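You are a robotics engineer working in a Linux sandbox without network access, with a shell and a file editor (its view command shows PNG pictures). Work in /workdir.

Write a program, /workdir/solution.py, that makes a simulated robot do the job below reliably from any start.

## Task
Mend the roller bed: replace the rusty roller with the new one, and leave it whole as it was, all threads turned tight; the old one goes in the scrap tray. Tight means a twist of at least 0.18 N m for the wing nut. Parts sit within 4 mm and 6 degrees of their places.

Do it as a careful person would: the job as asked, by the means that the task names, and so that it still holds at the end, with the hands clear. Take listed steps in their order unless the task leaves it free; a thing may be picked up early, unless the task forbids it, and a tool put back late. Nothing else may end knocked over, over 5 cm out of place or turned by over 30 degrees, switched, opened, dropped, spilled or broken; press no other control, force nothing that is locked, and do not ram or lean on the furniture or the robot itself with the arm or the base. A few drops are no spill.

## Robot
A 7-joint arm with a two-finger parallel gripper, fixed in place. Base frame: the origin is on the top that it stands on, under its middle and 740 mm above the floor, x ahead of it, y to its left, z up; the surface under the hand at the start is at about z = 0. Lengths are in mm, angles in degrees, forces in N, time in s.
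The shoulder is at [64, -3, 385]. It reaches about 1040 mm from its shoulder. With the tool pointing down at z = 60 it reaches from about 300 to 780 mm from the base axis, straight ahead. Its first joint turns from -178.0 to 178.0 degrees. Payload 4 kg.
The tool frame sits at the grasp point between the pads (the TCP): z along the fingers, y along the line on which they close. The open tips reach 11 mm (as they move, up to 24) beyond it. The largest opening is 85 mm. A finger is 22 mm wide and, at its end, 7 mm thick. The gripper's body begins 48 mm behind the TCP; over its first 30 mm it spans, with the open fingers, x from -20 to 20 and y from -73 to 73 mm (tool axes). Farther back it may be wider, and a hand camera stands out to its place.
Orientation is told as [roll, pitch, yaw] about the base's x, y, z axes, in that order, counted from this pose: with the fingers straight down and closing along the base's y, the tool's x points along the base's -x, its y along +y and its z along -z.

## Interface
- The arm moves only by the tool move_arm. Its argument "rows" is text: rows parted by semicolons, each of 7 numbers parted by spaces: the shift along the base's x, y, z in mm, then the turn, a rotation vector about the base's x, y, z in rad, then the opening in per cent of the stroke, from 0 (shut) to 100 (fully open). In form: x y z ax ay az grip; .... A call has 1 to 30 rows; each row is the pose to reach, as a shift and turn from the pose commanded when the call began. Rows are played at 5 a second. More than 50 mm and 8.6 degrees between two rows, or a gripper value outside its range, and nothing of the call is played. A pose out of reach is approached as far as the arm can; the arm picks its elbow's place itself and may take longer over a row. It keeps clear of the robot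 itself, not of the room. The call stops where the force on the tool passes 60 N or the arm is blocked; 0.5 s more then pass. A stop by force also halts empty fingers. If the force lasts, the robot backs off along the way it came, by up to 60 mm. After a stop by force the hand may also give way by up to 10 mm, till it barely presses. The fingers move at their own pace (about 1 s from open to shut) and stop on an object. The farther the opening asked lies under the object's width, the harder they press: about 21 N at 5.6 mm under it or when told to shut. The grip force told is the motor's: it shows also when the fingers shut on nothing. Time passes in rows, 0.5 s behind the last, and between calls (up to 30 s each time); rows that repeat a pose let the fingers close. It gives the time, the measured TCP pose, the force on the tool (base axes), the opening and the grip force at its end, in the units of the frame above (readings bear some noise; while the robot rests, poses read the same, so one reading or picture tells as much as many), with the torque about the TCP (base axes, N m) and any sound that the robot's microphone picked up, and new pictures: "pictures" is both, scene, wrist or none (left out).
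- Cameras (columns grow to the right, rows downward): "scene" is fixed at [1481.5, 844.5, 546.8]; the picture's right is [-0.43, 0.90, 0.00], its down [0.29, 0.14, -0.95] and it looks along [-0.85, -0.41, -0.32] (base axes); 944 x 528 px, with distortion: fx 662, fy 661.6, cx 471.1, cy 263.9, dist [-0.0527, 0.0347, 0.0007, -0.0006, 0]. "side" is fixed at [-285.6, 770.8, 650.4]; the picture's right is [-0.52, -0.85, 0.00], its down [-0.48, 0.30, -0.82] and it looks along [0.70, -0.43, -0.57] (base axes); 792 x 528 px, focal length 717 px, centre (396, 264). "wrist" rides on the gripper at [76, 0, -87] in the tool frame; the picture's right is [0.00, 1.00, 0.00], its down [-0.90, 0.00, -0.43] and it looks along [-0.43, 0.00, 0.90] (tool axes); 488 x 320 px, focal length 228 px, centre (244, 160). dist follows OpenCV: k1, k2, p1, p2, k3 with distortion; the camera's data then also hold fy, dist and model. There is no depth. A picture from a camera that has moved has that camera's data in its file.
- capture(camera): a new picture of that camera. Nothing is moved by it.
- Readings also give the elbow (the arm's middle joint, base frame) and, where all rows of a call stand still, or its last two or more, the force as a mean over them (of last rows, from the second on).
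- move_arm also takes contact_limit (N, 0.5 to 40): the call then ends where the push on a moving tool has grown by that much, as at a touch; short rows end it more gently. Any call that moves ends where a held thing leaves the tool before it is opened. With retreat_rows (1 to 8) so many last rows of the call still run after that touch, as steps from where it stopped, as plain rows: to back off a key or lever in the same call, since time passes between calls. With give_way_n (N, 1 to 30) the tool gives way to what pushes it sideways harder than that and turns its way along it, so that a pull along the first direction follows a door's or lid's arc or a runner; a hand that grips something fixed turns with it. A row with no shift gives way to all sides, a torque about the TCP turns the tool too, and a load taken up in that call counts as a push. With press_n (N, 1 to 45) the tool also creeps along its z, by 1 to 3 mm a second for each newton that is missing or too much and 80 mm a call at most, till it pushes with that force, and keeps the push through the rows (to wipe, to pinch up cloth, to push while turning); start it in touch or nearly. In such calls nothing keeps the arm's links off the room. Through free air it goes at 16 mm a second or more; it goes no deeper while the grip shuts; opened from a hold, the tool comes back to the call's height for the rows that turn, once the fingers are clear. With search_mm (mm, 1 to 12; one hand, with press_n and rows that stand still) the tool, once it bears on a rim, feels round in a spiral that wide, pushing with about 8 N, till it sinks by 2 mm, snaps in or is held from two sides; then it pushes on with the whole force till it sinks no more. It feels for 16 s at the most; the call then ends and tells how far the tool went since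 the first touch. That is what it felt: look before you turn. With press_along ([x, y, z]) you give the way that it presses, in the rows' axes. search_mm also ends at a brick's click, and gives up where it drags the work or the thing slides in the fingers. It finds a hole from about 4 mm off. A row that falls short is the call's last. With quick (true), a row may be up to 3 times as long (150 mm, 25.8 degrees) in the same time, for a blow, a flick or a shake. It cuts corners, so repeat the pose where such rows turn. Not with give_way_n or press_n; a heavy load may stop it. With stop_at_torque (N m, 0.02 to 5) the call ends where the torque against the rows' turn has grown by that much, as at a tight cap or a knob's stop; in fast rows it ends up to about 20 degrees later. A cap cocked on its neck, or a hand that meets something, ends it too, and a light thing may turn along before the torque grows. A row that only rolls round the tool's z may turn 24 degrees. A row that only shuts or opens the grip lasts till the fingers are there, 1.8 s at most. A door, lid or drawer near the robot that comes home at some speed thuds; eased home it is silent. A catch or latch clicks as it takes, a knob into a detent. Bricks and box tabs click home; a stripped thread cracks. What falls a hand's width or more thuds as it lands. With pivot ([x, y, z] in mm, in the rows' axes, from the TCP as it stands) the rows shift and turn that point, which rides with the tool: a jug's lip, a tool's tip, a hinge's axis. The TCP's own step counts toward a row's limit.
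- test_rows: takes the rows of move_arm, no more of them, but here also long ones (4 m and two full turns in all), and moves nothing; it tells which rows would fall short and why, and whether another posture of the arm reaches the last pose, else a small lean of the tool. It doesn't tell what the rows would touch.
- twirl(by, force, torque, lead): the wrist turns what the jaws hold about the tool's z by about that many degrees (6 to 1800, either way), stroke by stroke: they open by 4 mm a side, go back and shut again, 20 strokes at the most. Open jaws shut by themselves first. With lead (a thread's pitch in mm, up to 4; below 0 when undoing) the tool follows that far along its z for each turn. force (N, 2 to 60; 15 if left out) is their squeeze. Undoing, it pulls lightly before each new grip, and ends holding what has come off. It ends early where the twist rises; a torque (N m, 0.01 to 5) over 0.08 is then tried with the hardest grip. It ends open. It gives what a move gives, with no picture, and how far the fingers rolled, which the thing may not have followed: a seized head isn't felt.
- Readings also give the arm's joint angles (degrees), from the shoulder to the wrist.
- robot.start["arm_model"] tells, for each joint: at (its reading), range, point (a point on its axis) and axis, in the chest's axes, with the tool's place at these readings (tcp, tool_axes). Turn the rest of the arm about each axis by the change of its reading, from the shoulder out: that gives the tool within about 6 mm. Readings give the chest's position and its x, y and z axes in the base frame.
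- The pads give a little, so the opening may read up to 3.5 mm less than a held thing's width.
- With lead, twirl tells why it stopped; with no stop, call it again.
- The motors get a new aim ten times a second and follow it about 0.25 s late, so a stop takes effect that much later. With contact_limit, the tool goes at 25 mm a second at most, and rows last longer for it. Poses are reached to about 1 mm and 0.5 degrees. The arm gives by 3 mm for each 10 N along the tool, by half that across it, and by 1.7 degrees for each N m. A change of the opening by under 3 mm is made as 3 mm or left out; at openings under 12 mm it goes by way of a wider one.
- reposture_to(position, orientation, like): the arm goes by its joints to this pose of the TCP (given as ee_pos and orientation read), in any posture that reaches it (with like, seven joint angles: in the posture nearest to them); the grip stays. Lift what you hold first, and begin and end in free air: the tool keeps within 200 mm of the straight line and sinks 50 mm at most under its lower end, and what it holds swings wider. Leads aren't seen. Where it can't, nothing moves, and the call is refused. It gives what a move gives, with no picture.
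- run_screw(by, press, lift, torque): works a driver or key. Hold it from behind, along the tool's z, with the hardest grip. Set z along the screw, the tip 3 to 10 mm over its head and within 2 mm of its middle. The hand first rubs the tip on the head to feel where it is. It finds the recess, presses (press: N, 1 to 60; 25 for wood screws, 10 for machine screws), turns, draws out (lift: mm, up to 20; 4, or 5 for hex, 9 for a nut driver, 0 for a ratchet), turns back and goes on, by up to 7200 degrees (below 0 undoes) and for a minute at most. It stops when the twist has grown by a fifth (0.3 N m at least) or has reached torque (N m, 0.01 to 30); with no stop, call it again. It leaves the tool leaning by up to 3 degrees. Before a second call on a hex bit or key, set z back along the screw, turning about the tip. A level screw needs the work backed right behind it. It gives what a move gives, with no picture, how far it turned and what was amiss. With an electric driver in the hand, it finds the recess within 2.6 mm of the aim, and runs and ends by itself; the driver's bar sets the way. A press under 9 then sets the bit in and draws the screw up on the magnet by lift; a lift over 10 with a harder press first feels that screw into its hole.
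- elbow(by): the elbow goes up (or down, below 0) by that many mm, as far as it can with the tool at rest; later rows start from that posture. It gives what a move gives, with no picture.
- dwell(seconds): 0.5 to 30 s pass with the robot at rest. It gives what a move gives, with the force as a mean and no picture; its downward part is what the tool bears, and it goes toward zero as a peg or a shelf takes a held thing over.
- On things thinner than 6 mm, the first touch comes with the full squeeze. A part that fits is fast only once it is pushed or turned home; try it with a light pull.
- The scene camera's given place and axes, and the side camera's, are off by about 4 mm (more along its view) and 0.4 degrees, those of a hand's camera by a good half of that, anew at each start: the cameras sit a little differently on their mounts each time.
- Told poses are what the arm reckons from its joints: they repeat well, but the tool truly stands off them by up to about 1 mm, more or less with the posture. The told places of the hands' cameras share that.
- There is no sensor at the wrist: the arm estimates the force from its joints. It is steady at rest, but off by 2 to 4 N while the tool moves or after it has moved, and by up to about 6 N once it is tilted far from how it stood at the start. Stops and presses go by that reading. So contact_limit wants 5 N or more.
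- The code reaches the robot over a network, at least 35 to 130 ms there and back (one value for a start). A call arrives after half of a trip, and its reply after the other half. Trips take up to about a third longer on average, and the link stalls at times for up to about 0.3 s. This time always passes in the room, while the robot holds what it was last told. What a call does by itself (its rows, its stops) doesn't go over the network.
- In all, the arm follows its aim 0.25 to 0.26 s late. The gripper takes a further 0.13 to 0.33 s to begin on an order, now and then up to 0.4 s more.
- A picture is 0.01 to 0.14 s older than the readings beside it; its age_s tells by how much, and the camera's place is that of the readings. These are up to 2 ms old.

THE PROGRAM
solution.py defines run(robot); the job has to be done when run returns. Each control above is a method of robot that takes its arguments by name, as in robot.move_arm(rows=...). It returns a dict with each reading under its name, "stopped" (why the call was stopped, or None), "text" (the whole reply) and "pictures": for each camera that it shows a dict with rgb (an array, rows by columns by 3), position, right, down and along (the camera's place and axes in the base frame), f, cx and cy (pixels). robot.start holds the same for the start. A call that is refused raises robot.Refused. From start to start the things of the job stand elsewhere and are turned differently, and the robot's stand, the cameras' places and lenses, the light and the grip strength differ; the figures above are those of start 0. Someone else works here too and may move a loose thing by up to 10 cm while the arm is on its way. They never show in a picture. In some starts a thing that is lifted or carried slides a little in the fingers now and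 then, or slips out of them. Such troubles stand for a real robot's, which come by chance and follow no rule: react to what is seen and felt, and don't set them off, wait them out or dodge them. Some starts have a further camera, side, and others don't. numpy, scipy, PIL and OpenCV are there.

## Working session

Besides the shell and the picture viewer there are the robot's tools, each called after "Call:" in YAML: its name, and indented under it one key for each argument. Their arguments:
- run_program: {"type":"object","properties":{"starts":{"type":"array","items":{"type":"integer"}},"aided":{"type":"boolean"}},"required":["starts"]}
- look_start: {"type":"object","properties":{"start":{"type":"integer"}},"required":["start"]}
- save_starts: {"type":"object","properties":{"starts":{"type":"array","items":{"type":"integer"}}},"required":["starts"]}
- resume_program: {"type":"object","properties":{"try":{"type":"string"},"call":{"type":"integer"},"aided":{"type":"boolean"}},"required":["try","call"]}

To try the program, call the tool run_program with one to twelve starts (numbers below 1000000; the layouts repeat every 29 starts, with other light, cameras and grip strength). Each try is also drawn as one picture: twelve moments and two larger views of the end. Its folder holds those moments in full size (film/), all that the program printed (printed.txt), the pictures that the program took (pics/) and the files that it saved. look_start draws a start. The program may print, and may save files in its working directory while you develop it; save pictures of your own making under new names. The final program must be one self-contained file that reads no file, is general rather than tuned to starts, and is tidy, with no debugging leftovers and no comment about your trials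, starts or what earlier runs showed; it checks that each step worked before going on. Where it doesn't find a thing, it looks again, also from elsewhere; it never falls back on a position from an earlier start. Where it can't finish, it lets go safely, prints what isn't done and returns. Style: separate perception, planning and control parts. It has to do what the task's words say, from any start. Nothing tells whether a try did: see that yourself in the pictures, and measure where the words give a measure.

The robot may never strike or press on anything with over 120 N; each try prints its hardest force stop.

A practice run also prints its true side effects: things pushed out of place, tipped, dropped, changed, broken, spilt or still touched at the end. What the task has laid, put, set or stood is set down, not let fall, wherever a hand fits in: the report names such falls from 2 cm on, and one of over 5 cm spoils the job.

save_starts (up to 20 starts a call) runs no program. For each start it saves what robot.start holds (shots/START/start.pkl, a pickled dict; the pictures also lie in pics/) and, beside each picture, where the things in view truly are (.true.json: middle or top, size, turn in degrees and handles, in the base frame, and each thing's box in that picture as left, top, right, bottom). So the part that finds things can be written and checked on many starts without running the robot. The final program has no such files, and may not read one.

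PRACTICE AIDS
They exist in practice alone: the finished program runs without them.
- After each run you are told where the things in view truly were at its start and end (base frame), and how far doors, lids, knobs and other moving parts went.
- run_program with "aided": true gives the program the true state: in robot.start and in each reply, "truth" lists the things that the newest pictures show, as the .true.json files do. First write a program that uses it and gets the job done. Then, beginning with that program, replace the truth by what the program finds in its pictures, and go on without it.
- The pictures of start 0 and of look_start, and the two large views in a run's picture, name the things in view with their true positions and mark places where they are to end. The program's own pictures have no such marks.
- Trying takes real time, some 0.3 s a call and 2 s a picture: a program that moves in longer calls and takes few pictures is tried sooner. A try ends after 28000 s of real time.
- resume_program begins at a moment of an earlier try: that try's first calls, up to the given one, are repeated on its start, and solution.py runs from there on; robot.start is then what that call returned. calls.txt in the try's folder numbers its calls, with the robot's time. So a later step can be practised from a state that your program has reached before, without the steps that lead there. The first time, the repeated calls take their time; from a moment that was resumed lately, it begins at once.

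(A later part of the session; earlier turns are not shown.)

```bash
cd /workdir && cat src/50_job.py
```

```text
# ======================================================================================
# The job
# ======================================================================================

class Job:
    """Takes stock and does the steps in their order."""

    def __init__(self, robot):
        self.arm, self.world = Arm(robot), World()
        self.worker = Worker(self.arm, self.world)
        self.nuts, self.guides = [], []
        self.bridge = self.rusty = self.new = self.tray = None

    # ---- taking stock ----

    def overview(self, point, angle):
        """A view from high over a point, or None if the arm cannot get there."""
        arm = self.arm
        outward = unit((point - SHOULDER) * (1, 1, 0))
        radius = np.clip(np.linalg.norm((point - SHOULDER)[:2]), 330, 630)
        tool = hand_down(SHOULDER + radius * outward, bearing(point) + angle).at_height(HIGH_UP)
        if not arm.rise_to(HIGH_UP):
            return None
        if not arm.follow(arc(arm.aim, tool, 45)):
            try:
                arm.reposture(tool)
            except Blocked:
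                return None
        arm.settle()
        return arm.look()

    def first_sight_of_bed(self):
        arm = self.arm
        views = [View(picture) for picture in arm.robot.start["pictures"].values()]
        for _ in range(2):
            places = [pose.p for pose in spot_bed(views)[:3]]
            places += [SHOULDER + turn("z", swing) @ (arm.aim.p - SHOULDER) for swing in (0, -25, 25)]
            for place in places:
                view = self.overview(place, 0)
                bed = view and find_bed(view)
                if bed:
                    return bed
            views = arm.fixed_views()
        raise Trouble("the roller bed is nowhere to be seen")

    def find_around_bed(self, views, kind, needed):
        """A thing that stands around the bed; if it is needed and not in the views, look from other places."""
        bed, known = self.world.bed, self.world.boxes()

        def seek(some, centre, radius, least=SURE):
            return search([view.behind(known) for view in some], kind, centre, radius, least)

        pose = seek(views, bed.p, 560 if kind is TRAY else 460)
        if needed:
            for x, (y, angle) in itertools.product((330, -330), ((120, 90), (-80, -90))):
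                view = None if pose else self.overview(bed((x, y, 0)), angle)
                if view:
                    views.append(view)
                    pose = seek(views[::-1], bed((x, y, 0)), 330)
            pose = pose or seek(views, bed.p, 560, FAINT)
            if pose is None:
                raise Trouble(f"the {kind.name} is nowhere to be seen")
        return pose and Thing(kind, pose)

    def survey(self):
        """Find the bed and all around it, and plan where the parts that come off will wait."""
        arm, world = self.arm, self.world
        arm.set_opening(Arm.STROKE)
        arm.rise_to(HIGH_UP)
        arm.unwind()
        bed = self.first_sight_of_bed()
        views = [view for view in (self.overview(bed.p, angle) for angle in (-95, 0, 95)) if view]
        bed, arm.mount = calibrate(views, bed)
        self.take_stock(views, bed)
        for nut, angle in zip(self.nuts, (70, -70)):
            self.worker.travel(hand_down(nut.pose.p + (0, 0, 60), bearing(nut.pose.p) + angle))
            views.append(arm.look())
        bed, arm.mount = calibrate(views, bed)
        self.take_stock(views, bed)
        self.look_over_tray(views)
        world.bench = Bench(views, bed)
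        plan_waiting(world, self.guides + [self.bridge], self.nuts)

    def look_over_tray(self, views):
        """From the side the tray shows only its far rims, and those may be hidden; from above it shows both ends."""
        tray, known = self.tray, self.world.boxes(self.tray)
        above = self.worker.look_from(tray.pose.p, 290, tray.pose.yaw + 90, tray)
        if above:
            tray.pose = search([above] + [view.behind(known) for view in views], TRAY, tray.pose.p, 150) or tray.pose

    def take_stock(self, views, bed):
        def part(kind, x, y, yaw, z):
            seat = bed @ Pose.flat(x, y, yaw, z)
            return Thing(kind, seat, seat)

        world, slot = self.world, find_rusty_slot(views, bed)
        self.nuts = [part(NUT, 0, y, 0, BRIDGE_TOP) for y in (-RAIL_Y, RAIL_Y)]
        self.guides = [part(GUIDE, 0, y, 0, RAIL_TOP) for y in (-RAIL_Y, RAIL_Y)]
        self.bridge, self.rusty = part(BRIDGE, 0, 0, 90, GUIDE_TOP), part(RUSTY_ROLLER, slot, 0, 90, SLOT_Z)
        world.bed, world.things = bed, self.nuts + self.guides + [self.bridge, self.rusty]
        world.fixed = STAND_BOXES + moved(FRAME_BOXES, bed)
        world.fixed += [box for x in SLOTS_X if x != slot for box in part(NEW_ROLLER, x, 0, 90, SLOT_Z).boxes]
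        found = {}
        for kind in (LEAFLET, TRAY, NEW_ROLLER, REST):
            found[kind] = self.find_around_bed(views, kind, needed=kind in (TRAY, NEW_ROLLER))
            world.things += [found[kind]] if found[kind] else []
        self.tray, self.new = found[TRAY], found[NEW_ROLLER]
        self.new.seat = self.rusty.seat
        if found[LEAFLET]:      # the guide beside it goes first, which leaves the bed's open side to the hand
            self.guides.sort(key=lambda guide: guide.seat.distance(found[LEAFLET].pose))
        if not found[REST] and self.new.pose.p[2] > ROLLER_RADIUS + 4:
            world.things.append(Thing(REST, self.new.pose.at_height(0)))

    # ---- the steps ----

    def persist(self, thing, step):
        """Do a step till it has worked. After a setback, first find the thing again and stand it up."""
        worker, setback = self.worker, None
        for _ in range(14):
            try:
                if worker.held:
                    worker.park()
                worker.mend_posture()
                if thing.lost and not (thing.kind is NUT and NutTurner(worker, thing).felt_on_stud()):
                    worker.locate(thing)
                    worker.locate_displaced(thing)
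                if not thing.kind.upright:
                    step(thing)
                    return
                if not worker.stand_up(thing) and step == self.remove:
                    return      # it can wait on its side till it is needed, when there is more room
            except Setback as latest:
                setback = latest
                worker.back_off()
        raise Trouble(setback or f"the {thing.kind.name} does not stand up")

    def setting_cost(self, thing, goal):
        return lambda hold: plan_setting(self.world, thing, hold, goal)[0] if goal else 0.0

    def remove(self, thing):
        if thing.parking and thing.pose.near(thing.parking, 20, 45 if thing.kind is NUT else 5):
            return
        if thing.kind is NUT and on_stud(thing):
            NutTurner(self.worker, thing).undo()
        else:
            self.worker.take(thing, self.setting_cost(thing, thing.parking))
        self.worker.park()

    def in_tray(self, pose):
        ends = self.tray.pose.local(pose(grid((-ROLLER_BODY / 2, ROLLER_BODY / 2), [0], [0])))
        return bool(np.all(np.abs(ends) < np.multiply(TRAY_SIZE, (0.5, 0.5, 0.9))))

    def scrap(self, roller):
        if not self.in_tray(roller.pose):
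            self.worker.take(roller, lambda hold: plan_scrapping(self.world, roller, hold, self.tray)[0])
            self.lay_in_tray(roller)
            roller.pose = self.worker.see_again(roller)
            if not self.in_tray(roller.pose):
                raise Lost(roller)

    def lay_in_tray(self, roller):
        arm, worker, tray = self.arm, self.worker, self.tray
        for _ in range(4):
            _, pose = plan_scrapping(self.world, roller, worker.hold, tray)
            if pose is None:
                break
            worker.travel((pose @ worker.hold.inverse()).raised(HOVER))
            seen = worker.confirm(tray, tray.pose, 30, 20)
            if seen and seen.near(tray.pose, 4, 2):
                worker.inspect()
                tool = pose @ worker.hold.inverse()
                worker.feel(tool, worker.TOUCH)
                if arm.pose.p[2] > tool.p[2] + 2:
                    worker.feel(tool, worker.TOUCH)
                worker.inspect()
                if worker.held_pose.near(level(roller.kind, pose), 7, 5):
                    worker.let_go(spare=8)
                    roller.pose = level(roller.kind, pose).at_height(TRAY_FLOOR + ROLLER_RADIUS)
                    return
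                worker.feel(tool.raised(HOVER), worker.PULL)
            if seen:
                tray.pose = seen
            else:
                worker.locate(tray)
        raise Setback("the rusty roller could not be laid in the tray")

    def fit(self, thing):
        worker = self.worker
        if not thing.seated:
            worker.take(thing, self.setting_cost(thing, thing.seat))
            worker.insert()
            if not worker.in_seat(thing, worker.see_again(thing)):
                raise Lost(thing)
        thing.pose, thing.parking = thing.seat, None

    def fasten(self, nut):
        turner = NutTurner(self.worker, nut)
        turner.put_on()
        turner.tighten()
        nut.parking = None

    def steps(self):
        """What is to be done, in order: (in words, thing, step)."""
        return ([("take off a wing nut", nut, self.remove) for nut in self.nuts]
                + [("take off the bridge", self.bridge, self.remove)]
                + [("take off a side guide", guide, self.remove) for guide in self.guides]
                + [("lay the rusty roller in the scrap tray", self.rusty, self.scrap),
                   ("fit the new roller", self.new, self.fit)]
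                + [("put back a side guide", guide, self.fit) for guide in self.guides]
                + [("put back the bridge", self.bridge, self.fit)]
                + [("turn a wing nut on and tight", nut, self.fasten) for nut in self.nuts])

    def withdraw(self):
        """Set down what is held, open the fingers and take the hand up and clear."""
        arm, worker = self.arm, self.worker
        try:
            if worker.held:
                worker.park()
        except Trouble:
            arm.feel(arm.aim.at_height(NUT.grip[2]), worker.TOUCH)
        worker.held = None
        worker.back_off()
        arm.rise_to(260)

    def run(self):
        to_do = [("find the things and mend the bed",)]
        try:
            self.survey()
            to_do = self.steps()
            while to_do:
                self.persist(*to_do[0][1:])
                to_do.pop(0)
        except Trouble as trouble:
            print(f"Stopped: {trouble}. Not done: " + "; ".join(step[0] for step in to_do) + ".")
        else:
            print("The roller bed is mended.")
        self.withdraw()


def run(robot):
    Job(robot).run()
```

Call:
run_program:
  starts: [253,254,255,256,258,259,260,261,262,263,264,265]
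  aided: true

```text
start 253: the program ran to its end; ended at 993 s after 527 calls; force stops 0; side effects: none; picture: runs/067_start253/film.png
truly, at the start (base frame, mm): roller middle [655.0, -117.0, 47.0], turned 135.0 degrees; roller middle [610.0, -72.0, 47.0], turned 135.0 degrees; new roller middle [661.0, -235.0, 19.0], turned -39.0 degrees; roller middle [519.0, 18.0, 47.0], turned 135.0 degrees; side guide middle [654.0, 18.0, 68.0], turned 135.0 degrees; side guide middle [520.0, -117.0, 68.0], turned 135.0 degrees; gauge bridge middle [587.0, -49.0, 97.0], turned 135.0 degrees; wing nut middle [654.0, 18.0, 123.0], turned 135.0 degrees; wing nut middle [520.0, -117.0, 123.0], turned 135.0 degrees; rusty roller middle [564.0, -27.0, 47.0], turned 135.0 degrees; bed scrap top [419.0, 149.0, 4.0], turned 143.0 degrees; leaflet middle [324.0, -265.0, 133.0], turned 137.0 degrees
truly, at the end (base frame, mm): roller middle [655.0, -117.0, 47.0], turned 135.0 degrees; roller middle [610.0, -72.0, 47.0], turned 135.0 degrees; new roller middle [564.0, -27.0, 47.0], turned -45.0 degrees; roller middle [519.0, 18.0, 47.0], turned 135.0 degrees; side guide middle [655.0, 17.0, 68.0], turned 135.0 degrees; side guide middle [521.0, -118.0, 68.0], turned 135.0 degrees; gauge bridge middle [588.0, -50.0, 97.0], turned 135.0 degrees; wing nut middle [654.0, 18.0, 123.0], turned -126.0 degrees; wing nut middle [520.0, -117.0, 123.0], turned -153.0 degrees; rusty roller middle [416.0, 151.0, 23.0], turned 144.0 degrees; bed scrap top [419.0, 149.0, 4.0], turned 143.0 degrees; leaflet middle [324.0, -265.0, 133.0], turned 137.0 degrees; scrap tray middle [419.0, 149.0, 20.0], turned 143.0 degrees
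The roller bed is mended.
back #525 calls 528 t 992.6

start 254: the program ran to its end; ended at 961 s after 525 calls; force stops 0; side effects: none; picture: runs/067_start254/film.png
truly, at the start (base frame, mm): roller middle [655.0, -117.0, 47.0], turned 135.0 degrees; roller middle [610.0, -72.0, 47.0], turned 135.0 degrees; new roller middle [737.0, -228.0, 27.0], turned 135.0 degrees; roller middle [519.0, 19.0, 47.0], turned 135.0 degrees; side guide middle [654.0, 18.0, 68.0], turned 135.0 degrees; side guide middle [520.0, -116.0, 68.0], turned 135.0 degrees; gauge bridge middle [587.0, -49.0, 97.0], turned 135.0 degrees; wing nut middle [654.0, 18.0, 123.0], turned 135.0 degrees; wing nut middle [520.0, -116.0, 123.0], turned 135.0 degrees; rusty roller middle [564.0, -27.0, 47.0], turned 135.0 degrees; bed scrap top [365.0, 133.0, 4.0], turned 141.0 degrees; leaflet middle [308.0, -268.0, 133.0], turned 132.0 degrees
truly, at the end (base frame, mm): roller middle [655.0, -117.0, 47.0], turned 135.0 degrees; roller middle [610.0, -72.0, 47.0], turned 135.0 degrees; new roller middle [565.0, -26.0, 47.0], turned 135.0 degrees; roller middle [519.0, 19.0, 47.0], turned 135.0 degrees; side guide middle [655.0, 18.0, 68.0], turned 135.0 degrees; side guide middle [521.0, -116.0, 68.0], turned 135.0 degrees; gauge bridge middle [588.0, -49.0, 97.0], turned 135.0 degrees; wing nut middle [654.0, 18.0, 123.0], turned -127.0 degrees; wing nut middle [520.0, -116.0, 123.0], turned 106.0 degrees; rusty roller middle [363.0, 135.0, 23.0], turned 141.0 degrees; bed scrap top [365.0, 133.0, 4.0], turned 141.0 degrees; leaflet middle [308.0, -268.0, 133.0], turned 132.0 degrees; scrap tray middle [365.0, 133.0, 20.0], turned 141.0 degrees
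The roller bed is mended.
back #523 calls 526 t 960.5

start 255: the program ran to its end; ended at 1004 s after 570 calls; force stops 0; side effects: none; picture: runs/067_start255/film.png
truly, at the start (base frame, mm): roller middle [300.0, -201.0, 47.0], turned -45.0 degrees; roller middle [345.0, -246.0, 47.0], turned -45.0 degrees; new roller middle [304.0, -85.0, 19.0], turned 141.0 degrees; roller middle [436.0, -337.0, 47.0], turned -45.0 degrees; side guide middle [301.0, -336.0, 68.0], turned -45.0 degrees; side guide middle [435.0, -202.0, 68.0], turned -45.0 degrees; gauge bridge middle [368.0, -269.0, 97.0], turned -45.0 degrees; wing nut middle [301.0, -336.0, 123.0], turned -45.0 degrees; wing nut middle [435.0, -202.0, 123.0], turned -45.0 degrees; rusty roller middle [390.0, -291.0, 47.0], turned -45.0 degrees; bed scrap top [715.0, -489.0, 4.0], turned -70.0 degrees; leaflet middle [603.0, -63.0, 133.0], turned -47.0 degrees
truly, at the end (base frame, mm): roller middle [300.0, -201.0, 47.0], turned -45.0 degrees; roller middle [345.0, -246.0, 47.0], turned -45.0 degrees; new roller middle [392.0, -291.0, 47.0], turned -45.0 degrees; roller middle [436.0, -337.0, 47.0], turned -45.0 degrees; side guide middle [301.0, -337.0, 68.0], turned -45.0 degrees; side guide middle [436.0, -202.0, 68.0], turned -45.0 degrees; gauge bridge middle [368.0, -269.0, 97.0], turned -45.0 degrees; wing nut middle [301.0, -336.0, 123.0], turned 170.0 degrees; wing nut middle [435.0, -202.0, 123.0], turned 17.0 degrees; rusty roller middle [709.0, -472.0, 23.0], turned 110.0 degrees; bed scrap top [715.0, -489.0, 4.0], turned -70.0 degrees; leaflet middle [603.0, -63.0, 133.0], turned -47.0 degrees
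The roller bed is mended.
back #292; locate rusty roller #293; back #568 calls 571 t 1003.7

start 256: the program ran to its end; ended at 1053 s after 563 calls; force stops 0; side effects: none; picture: runs/067_start256/film.png
truly, at the start (base frame, mm): roller middle [454.0, 20.0, 47.0], turned 0.0 degrees; roller middle [518.0, 20.0, 47.0], turned 0.0 degrees; new roller middle [375.0, -11.0, 19.0], turned -11.0 degrees; roller middle [646.0, 20.0, 47.0], turned 0.0 degrees; side guide middle [550.0, -75.0, 68.0], turned 0.0 degrees; side guide middle [550.0, 115.0, 68.0], turned 0.0 degrees; gauge bridge middle [550.0, 20.0, 97.0], turned 0.0 degrees; wing nut middle [550.0, -75.0, 123.0], turned 0.0 degrees; wing nut middle [550.0, 115.0, 123.0], turned 0.0 degrees; rusty roller middle [582.0, 20.0, 47.0], turned 0.0 degrees; bed scrap top [932.0, 17.0, 4.0], turned -7.0 degrees; leaflet middle [608.0, 304.0, 133.0], turned -3.0 degrees
truly, at the end (base frame, mm): roller middle [454.0, 20.0, 47.0], turned 0.0 degrees; roller middle [518.0, 20.0, 47.0], turned 0.0 degrees; new roller middle [583.0, 21.0, 47.0], turned 0.0 degrees; roller middle [646.0, 20.0, 47.0], turned 0.0 degrees; side guide middle [551.0, -75.0, 68.0], turned 0.0 degrees; side guide middle [551.0, 115.0, 68.0], turned 0.0 degrees; gauge bridge middle [551.0, 21.0, 97.0], turned 0.0 degrees; wing nut middle [550.0, -75.0, 123.0], turned -131.0 degrees; wing nut middle [550.0, 115.0, 123.0], turned -108.0 degrees; rusty roller middle [948.0, 15.0, 23.0], turned -7.0 degrees; bed scrap top [932.0, 17.0, 4.0], turned -7.0 degrees; leaflet middle [608.0, 304.0, 133.0], turned -3.0 degrees
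The roller bed is mended.
back #449; locate wing nut #450; back #561 calls 564 t 1052.8

start 258: the program ran to its end; ended at 965 s after 534 calls; force stops 0; side effects: none; picture: runs/067_start258/film.png
truly, at the start (base frame, mm): roller middle [342.0, 229.0, 47.0], turned 45.0 degrees; roller middle [387.0, 274.0, 47.0], turned 45.0 degrees; new roller middle [276.0, 418.0, 19.0], turned 158.0 degrees; roller middle [478.0, 365.0, 47.0], turned 45.0 degrees; side guide middle [477.0, 230.0, 68.0], turned 45.0 degrees; side guide middle [343.0, 364.0, 68.0], turned 45.0 degrees; gauge bridge middle [410.0, 297.0, 97.0], turned 45.0 degrees; wing nut middle [477.0, 230.0, 123.0], turned 45.0 degrees; wing nut middle [343.0, 364.0, 123.0], turned 45.0 degrees; rusty roller middle [433.0, 320.0, 47.0], turned 45.0 degrees; bed scrap top [652.0, 588.0, 4.0], turned 18.0 degrees
truly, at the end (base frame, mm): roller middle [342.0, 229.0, 47.0], turned 45.0 degrees; roller middle [387.0, 274.0, 47.0], turned 45.0 degrees; new roller middle [432.0, 320.0, 47.0], turned -135.0 degrees; roller middle [478.0, 365.0, 47.0], turned 45.0 degrees; side guide middle [477.0, 230.0, 68.0], turned 45.0 degrees; side guide middle [343.0, 365.0, 68.0], turned 45.0 degrees; gauge bridge middle [409.0, 298.0, 97.0], turned 45.0 degrees; wing nut middle [477.0, 230.0, 123.0], turned 73.0 degrees; wing nut middle [343.0, 364.0, 123.0], turned 104.0 degrees; rusty roller middle [678.0, 597.0, 23.0], turned 17.0 degrees; bed scrap top [652.0, 588.0, 4.0], turned 18.0 degrees; leaflet middle [98.0, 507.0, 133.0], turned 50.0 degrees
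The roller bed is mended.
back #266; locate rusty roller #267; back #532 calls 535 t 965.2

start 259: the program ran to its end; ended at 1009 s after 563 calls; force stops 0; side effects: none; picture: runs/067_start259/film.png
truly, at the start (base frame, mm): roller middle [307.0, 335.0, 47.0], turned 45.0 degrees; roller middle [352.0, 380.0, 47.0], turned 45.0 degrees; new roller middle [257.0, 274.0, 19.0], turned -132.0 degrees; roller middle [443.0, 471.0, 47.0], turned 45.0 degrees; side guide middle [442.0, 336.0, 68.0], turned 45.0 degrees; side guide middle [308.0, 470.0, 68.0], turned 45.0 degrees; gauge bridge middle [375.0, 403.0, 97.0], turned 45.0 degrees; wing nut middle [442.0, 336.0, 123.0], turned 45.0 degrees; wing nut middle [307.0, 470.0, 123.0], turned 45.0 degrees; rusty roller middle [397.0, 426.0, 47.0], turned 45.0 degrees; bed scrap top [542.0, 659.0, 4.0], turned 14.0 degrees
truly, at the end (base frame, mm): roller middle [307.0, 335.0, 47.0], turned 45.0 degrees; roller middle [352.0, 380.0, 47.0], turned 45.0 degrees; new roller middle [397.0, 426.0, 47.0], turned -135.0 degrees; roller middle [443.0, 471.0, 47.0], turned 45.0 degrees; side guide middle [442.0, 336.0, 68.0], turned 45.0 degrees; side guide middle [309.0, 471.0, 68.0], turned 45.0 degrees; gauge bridge middle [375.0, 404.0, 97.0], turned 45.0 degrees; wing nut middle [442.0, 336.0, 123.0], turned -122.0 degrees; wing nut middle [307.0, 470.0, 123.0], turned 103.0 degrees; rusty roller middle [545.0, 653.0, 23.0], turned 14.0 degrees; bed scrap top [542.0, 659.0, 4.0], turned 14.0 degrees; leaflet middle [103.0, 565.0, 133.0], turned 54.0 degrees; scrap tray middle [542.0, 659.0, 20.0], turned 14.0 degrees
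The roller bed is mended.
REPOSTURE #7; back #456; locate wing nut #457; back #561 calls 564 t 1009.3

start 260: the program ran to its end; ended at 1005 s after 547 calls; force stops 0; side effects: none; picture: runs/067_start260/film.png
truly, at the start (base frame, mm): roller middle [546.0, 380.0, 47.0], turned 180.0 degrees; roller middle [482.0, 380.0, 47.0], turned 180.0 degrees; new roller middle [683.0, 360.0, 27.0], turned 180.0 degrees; roller middle [354.0, 380.0, 47.0], turned 180.0 degrees; side guide middle [450.0, 475.0, 68.0], turned -180.0 degrees; side guide middle [450.0, 285.0, 68.0], turned -180.0 degrees; gauge bridge middle [450.0, 380.0, 97.0], turned -180.0 degrees; wing nut middle [450.0, 475.0, 123.0], turned -180.0 degrees; wing nut middle [450.0, 285.0, 123.0], turned -180.0 degrees; rusty roller middle [418.0, 380.0, 47.0], turned 180.0 degrees; bed scrap top [167.0, 325.0, 4.0], turned 170.0 degrees; leaflet middle [551.0, 94.0, 133.0], turned 173.0 degrees
truly, at the end (base frame, mm): roller middle [546.0, 380.0, 47.0], turned 180.0 degrees; roller middle [482.0, 380.0, 47.0], turned 180.0 degrees; new roller middle [418.0, 381.0, 47.0], turned 180.0 degrees; roller middle [354.0, 380.0, 47.0], turned 180.0 degrees; side guide middle [451.0, 475.0, 68.0], turned -180.0 degrees; side guide middle [451.0, 285.0, 68.0], turned -180.0 degrees; gauge bridge middle [450.0, 381.0, 97.0], turned 180.0 degrees; wing nut middle [450.0, 475.0, 123.0], turned -102.0 degrees; wing nut middle [450.0, 285.0, 123.0], turned -99.0 degrees; rusty roller middle [168.0, 325.0, 23.0], turned 170.0 degrees; bed scrap top [167.0, 325.0, 4.0], turned 170.0 degrees; scrap tray middle [167.0, 325.0, 20.0], turned 170.0 degrees; leaflet middle [551.0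, 94.0, 133.0], turned 173.0 degrees
The roller bed is mended.
DROP bridge is no #340 z178; back #340; locate bridge #342; back #545 calls 548 t 1005.3

start 261: the program ran to its end; ended at 990 s after 537 calls; force stops 0; side effects: none; picture: runs/067_start261/film.png
truly, at the start (base frame, mm): roller middle [546.0, 380.0, 47.0], turned 180.0 degrees; roller middle [482.0, 380.0, 47.0], turned 180.0 degrees; new roller middle [683.0, 360.0, 27.0], turned 180.0 degrees; roller middle [354.0, 380.0, 47.0], turned 180.0 degrees; side guide middle [450.0, 475.0, 68.0], turned -180.0 degrees; side guide middle [450.0, 285.0, 68.0], turned -180.0 degrees; gauge bridge middle [450.0, 380.0, 97.0], turned -180.0 degrees; wing nut middle [450.0, 475.0, 123.0], turned -180.0 degrees; wing nut middle [450.0, 285.0, 123.0], turned -180.0 degrees; rusty roller middle [418.0, 380.0, 47.0], turned 180.0 degrees; bed scrap top [128.0, 301.0, 4.0], turned -178.0 degrees; leaflet middle [530.0, 53.0, 133.0], turned -178.0 degrees
truly, at the end (base frame, mm): roller middle [546.0, 380.0, 47.0], turned 180.0 degrees; roller middle [482.0, 380.0, 47.0], turned 180.0 degrees; new roller middle [418.0, 381.0, 47.0], turned 180.0 degrees; roller middle [354.0, 380.0, 47.0], turned 180.0 degrees; side guide middle [451.0, 475.0, 68.0], turned 180.0 degrees; side guide middle [450.0, 285.0, 68.0], turned -180.0 degrees; gauge bridge middle [451.0, 381.0, 97.0], turned 180.0 degrees; wing nut middle [450.0, 475.0, 123.0], turned -81.0 degrees; wing nut middle [450.0, 285.0, 123.0], turned -94.0 degrees; rusty roller middle [130.0, 303.0, 23.0], turned -177.0 degrees; bed scrap top [128.0, 301.0, 4.0], turned -178.0 degrees; scrap tray middle [128.0, 301.0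, 20.0], turned -178.0 degrees
The roller bed is mended.
back #535 calls 538 t 990.1

start 262: the program ran to its end; ended at 639 s after 335 calls; force stops 0; side effects: none; picture: runs/067_start262/film.png
truly, at the start (base frame, mm): roller middle [271.0, 371.0, 47.0], turned 45.0 degrees; roller middle [317.0, 416.0, 47.0], turned 45.0 degrees; new roller middle [161.0, 288.0, 27.0], turned 45.0 degrees; roller middle [407.0, 506.0, 47.0], turned 45.0 degrees; side guide middle [407.0, 371.0, 68.0], turned 45.0 degrees; side guide middle [272.0, 506.0, 68.0], turned 45.0 degrees; gauge bridge middle [339.0, 438.0, 97.0], turned 45.0 degrees; wing nut middle [407.0, 371.0, 123.0], turned 45.0 degrees; wing nut middle [272.0, 506.0, 123.0], turned 45.0 degrees; rusty roller middle [362.0, 461.0, 47.0], turned 45.0 degrees; bed scrap top [469.0, 721.0, 4.0], turned 20.0 degrees
truly, at the end (base frame, mm): roller middle [271.0, 371.0, 47.0], turned 45.0 degrees; roller middle [317.0, 416.0, 47.0], turned 45.0 degrees; new roller middle [363.0, 461.0, 47.0], turned 45.0 degrees; roller middle [407.0, 506.0, 47.0], turned 45.0 degrees; side guide middle [44.0, 391.0, 14.0], turned 45.0 degrees; side guide middle [280.0, 829.0, 14.0], turned 83.0 degrees; gauge bridge middle [588.0, 566.0, 15.0], turned 105.0 degrees; wing nut middle [396.0, 284.0, 11.0], turned 132.0 degrees; wing nut middle [194.0, 519.0, 11.0], turned -45.0 degrees; rusty roller middle [462.0, 721.0, 23.0], turned 20.0 degrees; bed scrap top [469.0, 721.0, 4.0], turned 20.0 degrees; scrap tray middle [469.0, 721.0, 20.0], turned 20.0 degrees; leaflet middle [27.0, 558.0, 133.0], turned 41.0 degrees
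Stopped: the hand cannot get at the side guide. Not done: put back a side guide; put back a side guide; put back the bridge; turn a wing nut on and tight; turn a wing nut on and tight.
DROP new roller i #283 z72; back #283; locate new roller #285; back #321; locate side guide #322; get_free side guide #333; back #333 calls 336 t 638.7

start 263: the program ran to its end; ended at 1214 s after 606 calls; force stops 0; side effects: none; picture: runs/067_start263/film.png
truly, at the start (base frame, mm): roller middle [655.0, -188.0, 47.0], turned 135.0 degrees; roller middle [610.0, -143.0, 47.0], turned 135.0 degrees; new roller middle [737.0, -298.0, 27.0], turned 135.0 degrees; roller middle [519.0, -52.0, 47.0], turned 135.0 degrees; side guide middle [654.0, -53.0, 68.0], turned 135.0 degrees; side guide middle [520.0, -187.0, 68.0], turned 135.0 degrees; gauge bridge middle [587.0, -120.0, 97.0], turned 135.0 degrees; wing nut middle [654.0, -53.0, 123.0], turned 135.0 degrees; wing nut middle [520.0, -187.0, 123.0], turned 135.0 degrees; rusty roller middle [564.0, -97.0, 47.0], turned 135.0 degrees; bed scrap top [323.0, 165.0, 4.0], turned 134.0 degrees; leaflet middle [327.0, -231.0, 133.0], turned 142.0 degrees
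truly, at the end (base frame, mm): roller middle [655.0, -188.0, 47.0], turned 135.0 degrees; roller middle [610.0, -143.0, 47.0], turned 135.0 degrees; new roller middle [565.0, -98.0, 47.0], turned -45.0 degrees; roller middle [519.0, -52.0, 47.0], turned 135.0 degrees; side guide middle [655.0, -53.0, 68.0], turned 135.0 degrees; side guide middle [520.0, -188.0, 68.0], turned 135.0 degrees; gauge bridge middle [588.0, -120.0, 97.0], turned 135.0 degrees; wing nut middle [654.0, -53.0, 123.0], turned 33.0 degrees; wing nut middle [520.0, -187.0, 123.0], turned 21.0 degrees; rusty roller middle [322.0, 167.0, 23.0], turned 134.0 degrees; bed scrap top [323.0, 165.0, 4.0], turned 134.0 degrees; leaflet middle [327.0, -231.0, 133.0], turned 142.0 degrees
The roller bed is mended.
DROP side guide i #219 z115; back #219; locate side guide #221; DROP wing nut is  #384 z164; back #384; locate wing nut #386; get_free wing nut #404; back #415; locate wing nut #417; back #604 calls 607 t 1214.2

start 264: the program ran to its end; ended at 970 s after 541 calls; force stops 0; side effects: none; picture: runs/067_start264/film.png
truly, at the start (base frame, mm): roller middle [342.0, 300.0, 47.0], turned 45.0 degrees; roller middle [387.0, 345.0, 47.0], turned 45.0 degrees; new roller middle [232.0, 217.0, 27.0], turned 45.0 degrees; roller middle [478.0, 436.0, 47.0], turned 45.0 degrees; side guide middle [477.0, 301.0, 68.0], turned 45.0 degrees; side guide middle [343.0, 435.0, 68.0], turned 45.0 degrees; gauge bridge middle [410.0, 368.0, 97.0], turned 45.0 degrees; wing nut middle [477.0, 301.0, 123.0], turned 45.0 degrees; wing nut middle [343.0, 435.0, 123.0], turned 45.0 degrees; rusty roller middle [433.0, 390.0, 47.0], turned 45.0 degrees; bed scrap top [597.0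, 575.0, 4.0], turned 33.0 degrees; leaflet middle [252.0, 656.0, 133.0], turned 44.0 degrees
truly, at the end (base frame, mm): roller middle [342.0, 300.0, 47.0], turned 45.0 degrees; roller middle [387.0, 345.0, 47.0], turned 45.0 degrees; new roller middle [434.0, 390.0, 47.0], turned 45.0 degrees; roller middle [478.0, 436.0, 47.0], turned 45.0 degrees; side guide middle [478.0, 302.0, 68.0], turned 45.0 degrees; side guide middle [344.0, 435.0, 68.0], turned 45.0 degrees; gauge bridge middle [409.0, 368.0, 97.0], turned 45.0 degrees; wing nut middle [477.0, 301.0, 123.0], turned -96.0 degrees; wing nut middle [343.0, 435.0, 123.0], turned 103.0 degrees; rusty roller middle [597.0, 574.0, 23.0], turned 33.0 degrees; bed scrap top [597.0, 575.0, 4.0], turned 33.0 degrees; leaflet middle [250.0, 659.0, 133.0], turned 43.0 degrees; scrap tray middle [597.0, 575.0, 20.0], turned 33.0 degrees
The roller bed is mended.
back #539 calls 542 t 969.7

start 265: the program ran to its end; ended at 1011 s after 555 calls; force stops 0; side effects: none; picture: runs/067_start265/film.png
truly, at the start (base frame, mm): roller middle [546.0, 380.0, 47.0], turned 180.0 degrees; roller middle [482.0, 380.0, 47.0], turned 180.0 degrees; new roller middle [683.0, 360.0, 27.0], turned 180.0 degrees; roller middle [354.0, 380.0, 47.0], turned 180.0 degrees; side guide middle [450.0, 475.0, 68.0], turned -180.0 degrees; side guide middle [450.0, 285.0, 68.0], turned -180.0 degrees; gauge bridge middle [450.0, 380.0, 97.0], turned -180.0 degrees; wing nut middle [450.0, 475.0, 123.0], turned -180.0 degrees; wing nut middle [450.0, 285.0, 123.0], turned -180.0 degrees; rusty roller middle [418.0, 380.0, 47.0], turned 180.0 degrees; bed scrap top [130.0, 292.0, 4.0], turned 151.0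 degrees; leaflet middle [533.0, 64.0, 133.0], turned -177.0 degrees
truly, at the end (base frame, mm): roller middle [546.0, 380.0, 47.0], turned 180.0 degrees; roller middle [482.0, 380.0, 47.0], turned 180.0 degrees; new roller middle [417.0, 381.0, 47.0], turned 180.0 degrees; roller middle [354.0, 380.0, 47.0], turned 180.0 degrees; side guide middle [451.0, 475.0, 68.0], turned 180.0 degrees; side guide middle [450.0, 285.0, 68.0], turned -180.0 degrees; gauge bridge middle [451.0, 380.0, 97.0], turned -180.0 degrees; wing nut middle [450.0, 475.0, 123.0], turned -83.0 degrees; wing nut middle [450.0, 285.0, 123.0], turned -124.0 degrees; rusty roller middle [126.0, 313.0, 23.0], turned 152.0 degrees; bed scrap top [130.0, 292.0, 4.0], turned 151.0 degrees; scrap tray middle [130.0, 292.0, 20.0], turned 151.0 degrees; leaflet middle [533.0, 64.0, 133.0], turned -177.0 degrees
The roller bed is mended.
back #329; locate side guide #330; back #553 calls 556 t 1011.1
```

```bash
cd /workdir && grep -n "" runs/067_start262/log.txt | sed -n '1,12p;50,200p' | cut -c1-220
```

```text
1:> survey  #0
2:  = [339.  437.9  -0.4][ 0.   0.  44.9] mount [-1.4 -2.  -3.2 -0.   0.1  0.1]
3:    wing nut [406.1 370.6 111.6][ 0.   0.  44.9] -> [475.  373.9   0. ][  0.    0.  134.9]
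4:    wing nut [271.9 505.1 111.6][ 0.   0.  44.9] -> [195.  517.9   0. ][  0.    0.  -45.1]
5:    side guide [406.1 370.6  53.6][ 0.   0.  44.9] -> [ 43.  389.9   0. ][ 0.   0.  44.9]
6:    side guide [271.9 505.1  53.6][ 0.   0.  44.9] -> [307.  733.9   0. ][ 0.   0.  82.4]
7:    bridge [339.  437.9  81.6][  0.    0.  134.9] -> [587.  565.9   0. ][   0.     0.  -165.1]
8:    rusty roller [361.7 460.5  46.6][  0.    0.  134.9] -> None
9:    leaflet [ 89.6 486.2   0.1][ 0.   0.  41.1] -> None
10:    scrap tray [468.9 721.3  -0.5][  0.   0. 110.] -> None
11:    new roller [159.7 287.7  25.9][  0.   -0.1 135.2] -> None
12:    roller rest [159.7 288.3  -0. ][  0.    0.  134.8] -> None
50:    grip #142 [ 0.2  0.5 29.6] w16.6
51:    grip #147 [ 0.5  0.3 29.7] w16.6
52:    grip #152 [ 0.8  0.5 30.8] w16.6
53:    grip #157 [ 0.8  0.3 31.6] w16.6
54:    rises #160 False [271.1 506.  144.1]
55:    grip #164 [ 0.8  0.3 32.1] w16.6
56:    rises #167 False [271.1 505.7 144.2]
57:    grip #171 [ 0.6  0.4 32.7] w16.6
58:    rises #174 False [271.4 505.8 144.8]
59:    grip #178 [ 0.5  0.3 33. ] w16.6
60:    rises #180 True [271.6 504.9 147.8]
61:    = None
62:  > park  #181
63:    inspect #185 True q0.68 [ 0.5  0.4 26. ][ 0.   0.  -4.1] ERR [ 0.6 -0.8 -1. ] yaw 0.1 tilt 0
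64:    inspect #188 False q0.31 [ 0.5  0.4 26. ][ 0.   0.  -4.1] ERR [ 0.8 -1.1 -0.8] yaw 0.2 tilt 0
65:    > let_go  #188
66:> remove bridge #190
67:  > take bridge #190
68:    still_there #194 True q0.00 [339.  437.9  81.6][  0.    0.  134.9] ERR [-0.  -0.1 -0.4] yaw -0.1 tilt 0
69:    still_there #196 True q0.00 [339.  437.9  81.6][  0.    0.  134.9] ERR [-0.  -0.1 -0.4] yaw -0.1 tilt 0
70:    inspect #198 True q0.92 [-27.   -0.   25.6][ 30.5  -0.1 177.2] ERR [-0.3 -0.4 -1.2] yaw -0.2 tilt 0
71:    > lift  #198
72:      inspect #200 True q0.98 [-26.5   0.1  24.9][ 31.   -0.1 177.1] ERR [ 0.3 -0.1 -0.1] yaw -0.1 tilt 0
73:  > park  #200
74:    inspect #204 True q1.00 [-27.1   0.2  25.6][ 30.5  -0.1 177.1] ERR [-0.3 -0.5 -1.4] yaw -0.2 tilt 0
75:    inspect #207 True q1.00 [-27.3   0.3  25.8][ 30.1  -0.1 177.3] ERR [-0.3  0.1 -1.8] yaw -0.1 tilt 0
76:    > let_go  #207
77:> remove side guide #209
78:  > take side guide #209
79:    still_there #212 True q0.00 [271.9 505.1  53.6][ 0.   0.  44.9] ERR [-0.1 -0.9 -0.4] yaw -0.1 tilt 0
80:    still_there #214 True q0.00 [271.9 505.1  53.6][ 0.   0.  44.9] ERR [-0.1 -0.9 -0.4] yaw -0.1 tilt 0
81:    inspect #216 True q0.88 [-11.3  -0.2  31.1][ 0.1 20.4 -0.2] ERR [-0.2  0.1 -1. ] yaw -0.2 tilt 0
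82:    > lift  #216
83:      inspect #218 True q0.90 [-11.1  -0.2  30.1][ 0.1 20.7 -0.2] ERR [-0.1 -0.6  0. ] yaw -0.1 tilt 0
84:  > park  #218
85:    inspect #222 True q1.00 [-11.5  -0.4  30. ][ 0.  20.9 -0.3] ERR [-1.1 -1.1 -0. ] yaw 0.3 tilt 0
86:    inspect #225 True q1.00 [-11.4  -0.5  30. ][ 0.1 21.2 -0.2] ERR [-0.6 -1.  -0.2] yaw 0.3 tilt 0
87:    > let_go  #225
88:> remove side guide #227
89:  > take side guide #227
90:    still_there #230 True q0.00 [406.1 370.6  53.6][ 0.   0.  44.9] ERR [-0.9 -0.4 -0.4] yaw -0.1 tilt 0
91:    still_there #232 True q0.00 [406.1 370.6  53.6][ 0.   0.  44.9] ERR [-0.9 -0.4 -0.4] yaw -0.1 tilt 0
92:    inspect #234 True q0.87 [ 0.3 -0.  29.8][ 0.2  0.1 -0.3] ERR [-0.6 -0.5 -0.6] yaw -0.1 tilt 0
93:    > lift  #234
94:      inspect #236 True q1.00 [ 0.1 -0.1 29.8][ 0.2  0.3 -0.3] ERR [-0.4 -0.4 -0.7] yaw -0.1 tilt 0
95:  > park  #236
96:    inspect #241 True q1.00 [-0.3 -0.1 29.7][ 0.2  0.2 -0.2] ERR [-1.2 -0.2 -0.7] yaw -0.1 tilt 0
97:    #243 t467 [ 43.  390.4  29.4] F [-0.1, 0.3, -1.6] Tz 0.12 w 24.1 stopped in row 2: the force on the tool changed by as much as was asked; the commanded pose now lies on the ro 
98:    inspect #244 True q1.00 [-0.3 -0.1 29.8][ 0.2  0.7 -0.2] ERR [-1.1 -0.4 -0.6] yaw -0.1 tilt 0
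99:    > let_go  #244
100:> scrap rusty roller #246
101:  > take rusty roller #246
102:    still_there #249 True q0.00 [361.7 460.5  46.6][  0.    0.  134.9] ERR [-0.3 -0.5 -0.4] yaw -0.1 tilt 0
103:    still_there #251 True q0.00 [361.7 460.5  46.6][  0.    0.  134.9] ERR [-0.3 -0.5 -0.4] yaw -0.1 tilt 0
104:    inspect #253 True q0.86 [-9.  -0.3 13. ][ 0.2 20.  -0.1] ERR [ 0.5 -1.  -1. ] yaw 0.1 tilt 0
105:    > lift  #253
106:      inspect #255 True q1.00 [-9.2 -0.6 12.7][ 0.2 19.6 -0.1] ERR [ 0.5 -0.8 -0.6] yaw 0.1 tilt 0
107:  > lay_in_tray rusty roller #255
108:    inspect #264 True q0.90 [-9.4 -0.6 12.5][ 0.2 18.6  0.1] ERR [ 0.2 -0.8 -1.1] yaw 0.5 tilt 12
109:    inspect #266 True q0.92 [-9.5 -0.5 12.5][ 0.2 19.7 -0.1] ERR [-0.7 -0.7 -0.4] yaw -0.4 tilt 12
110:    > let_go  #266
111:  > see_again rusty roller #268
112:    = q0.91 [ 113.1 -255.2  -25.7][  0.   -0.3 -25.1] ERR [ 0.5 -0.2 -2.1] yaw -0.2 tilt 8
113:> fit new roller #269
114:  > take new roller #269
115:    still_there #276 True q0.83 [160.3 287.5  26.9][  3.   -0.3 134.9] ERR [-0.7 -0.5 -0.1] yaw -0.1 tilt 8
116:    still_there #279 True q0.90 [160.3 287.6  26.5][  3.   -0.3 134.9] ERR [-0.7 -0.4 -0.5] yaw -0.1 tilt 8
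117:    inspect #281 True q0.92 [-4.2 -0.6 10.2][ 0.   0.1 -0. ] ERR [-0.5 -0.6 -0.2] yaw -0.1 tilt 8
118:    > lift  #281
119:      #283 t546 [157.6 291.4  71.8] F [-0.2, 1.2, -0.1] Tz 0.16 w 1.5 stopped in row 1: the held thing left the tool; the commanded pose is now the measured one 
120:      ! Lost('the new roller is not where it should be')
121:    ! Lost('the new roller is not where it should be')
122:  ! Lost('the new roller is not where it should be')
123:> back_off  #283
124:> locate new roller #285
125:  =  [157.  284.8  25.7][  0.    0.4 136.4] ERR [-0.  -0.2 -1.3] yaw 0.4 tilt 8
126:> fit new roller #294
127:  > take new roller #294
128:    still_there #299 True q0.97 [156.8 284.7  26.7][  3.   -0.1 136.3] ERR [-0.2 -0.3 -0.3] yaw 0.3 tilt 8
129:    still_there #302 True q0.90 [156.4 285.   26.8][  3.   -0.  136.3] ERR [-0.6 -0.  -0.2] yaw 0.3 tilt 8
130:    inspect #304 True q0.94 [-27.3  -0.4  10.5][ 0.3  0.1 -0. ] ERR [-0.5  0.2 -0.2] yaw 0.4 tilt 7
131:    > lift  #304
132:      inspect #306 True q0.90 [-27.2  -0.5  10.4][ 0.3 -0.5 -0.1] ERR [-0.9  0.4  0.1] yaw 0.3 tilt 7
133:  > insert  #306
134:    inspect #310 True q0.98 [-27.7  -1.1  10.2][ 0.3  0.3 -0. ] ERR [-1.4 -0.8 -0.5] yaw -0.0 tilt 10
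135:    inspect #313 True q1.00 [-27.7  -0.8   9.8][ 0.3  0.5 -0.1] ERR [-1.  -0.2  0.1] yaw -0.1 tilt 10
136:    > let_go  #313
137:    = None
138:  > see_again new roller #315
139:    = q0.89 [-0.9  0.1  0.2][-0.  -0.7 -0. ] ERR [-0.8 -1.2 -0.2] yaw -0.1 tilt 15
140:> fit side guide #316
141:  > take side guide #316
142:    still_there #321 False q0.00 [307.4 734.9   0. ][ 0.   0.  82.3] ERR [ 27.4 -94.1   0. ] yaw -0.7 tilt 0
143:    ! Lost('the side guide is not where it should be')
144:  ! Lost('the side guide is not where it should be')
145:> back_off  #321
146:> locate side guide #322
147:  =  [279.5 828.1  -0.5][ 0.   0.  83.1] ERR [-0.5 -0.9 -0.5] yaw 0.1 tilt 0
148:> fit side guide #333
149:  > take side guide #333
150:    > get_free side guide #333
151:    ! Trouble('the hand cannot get at the side guide')
152:  ! Trouble('the hand cannot get at the side guide')
153:> back_off  #333
```

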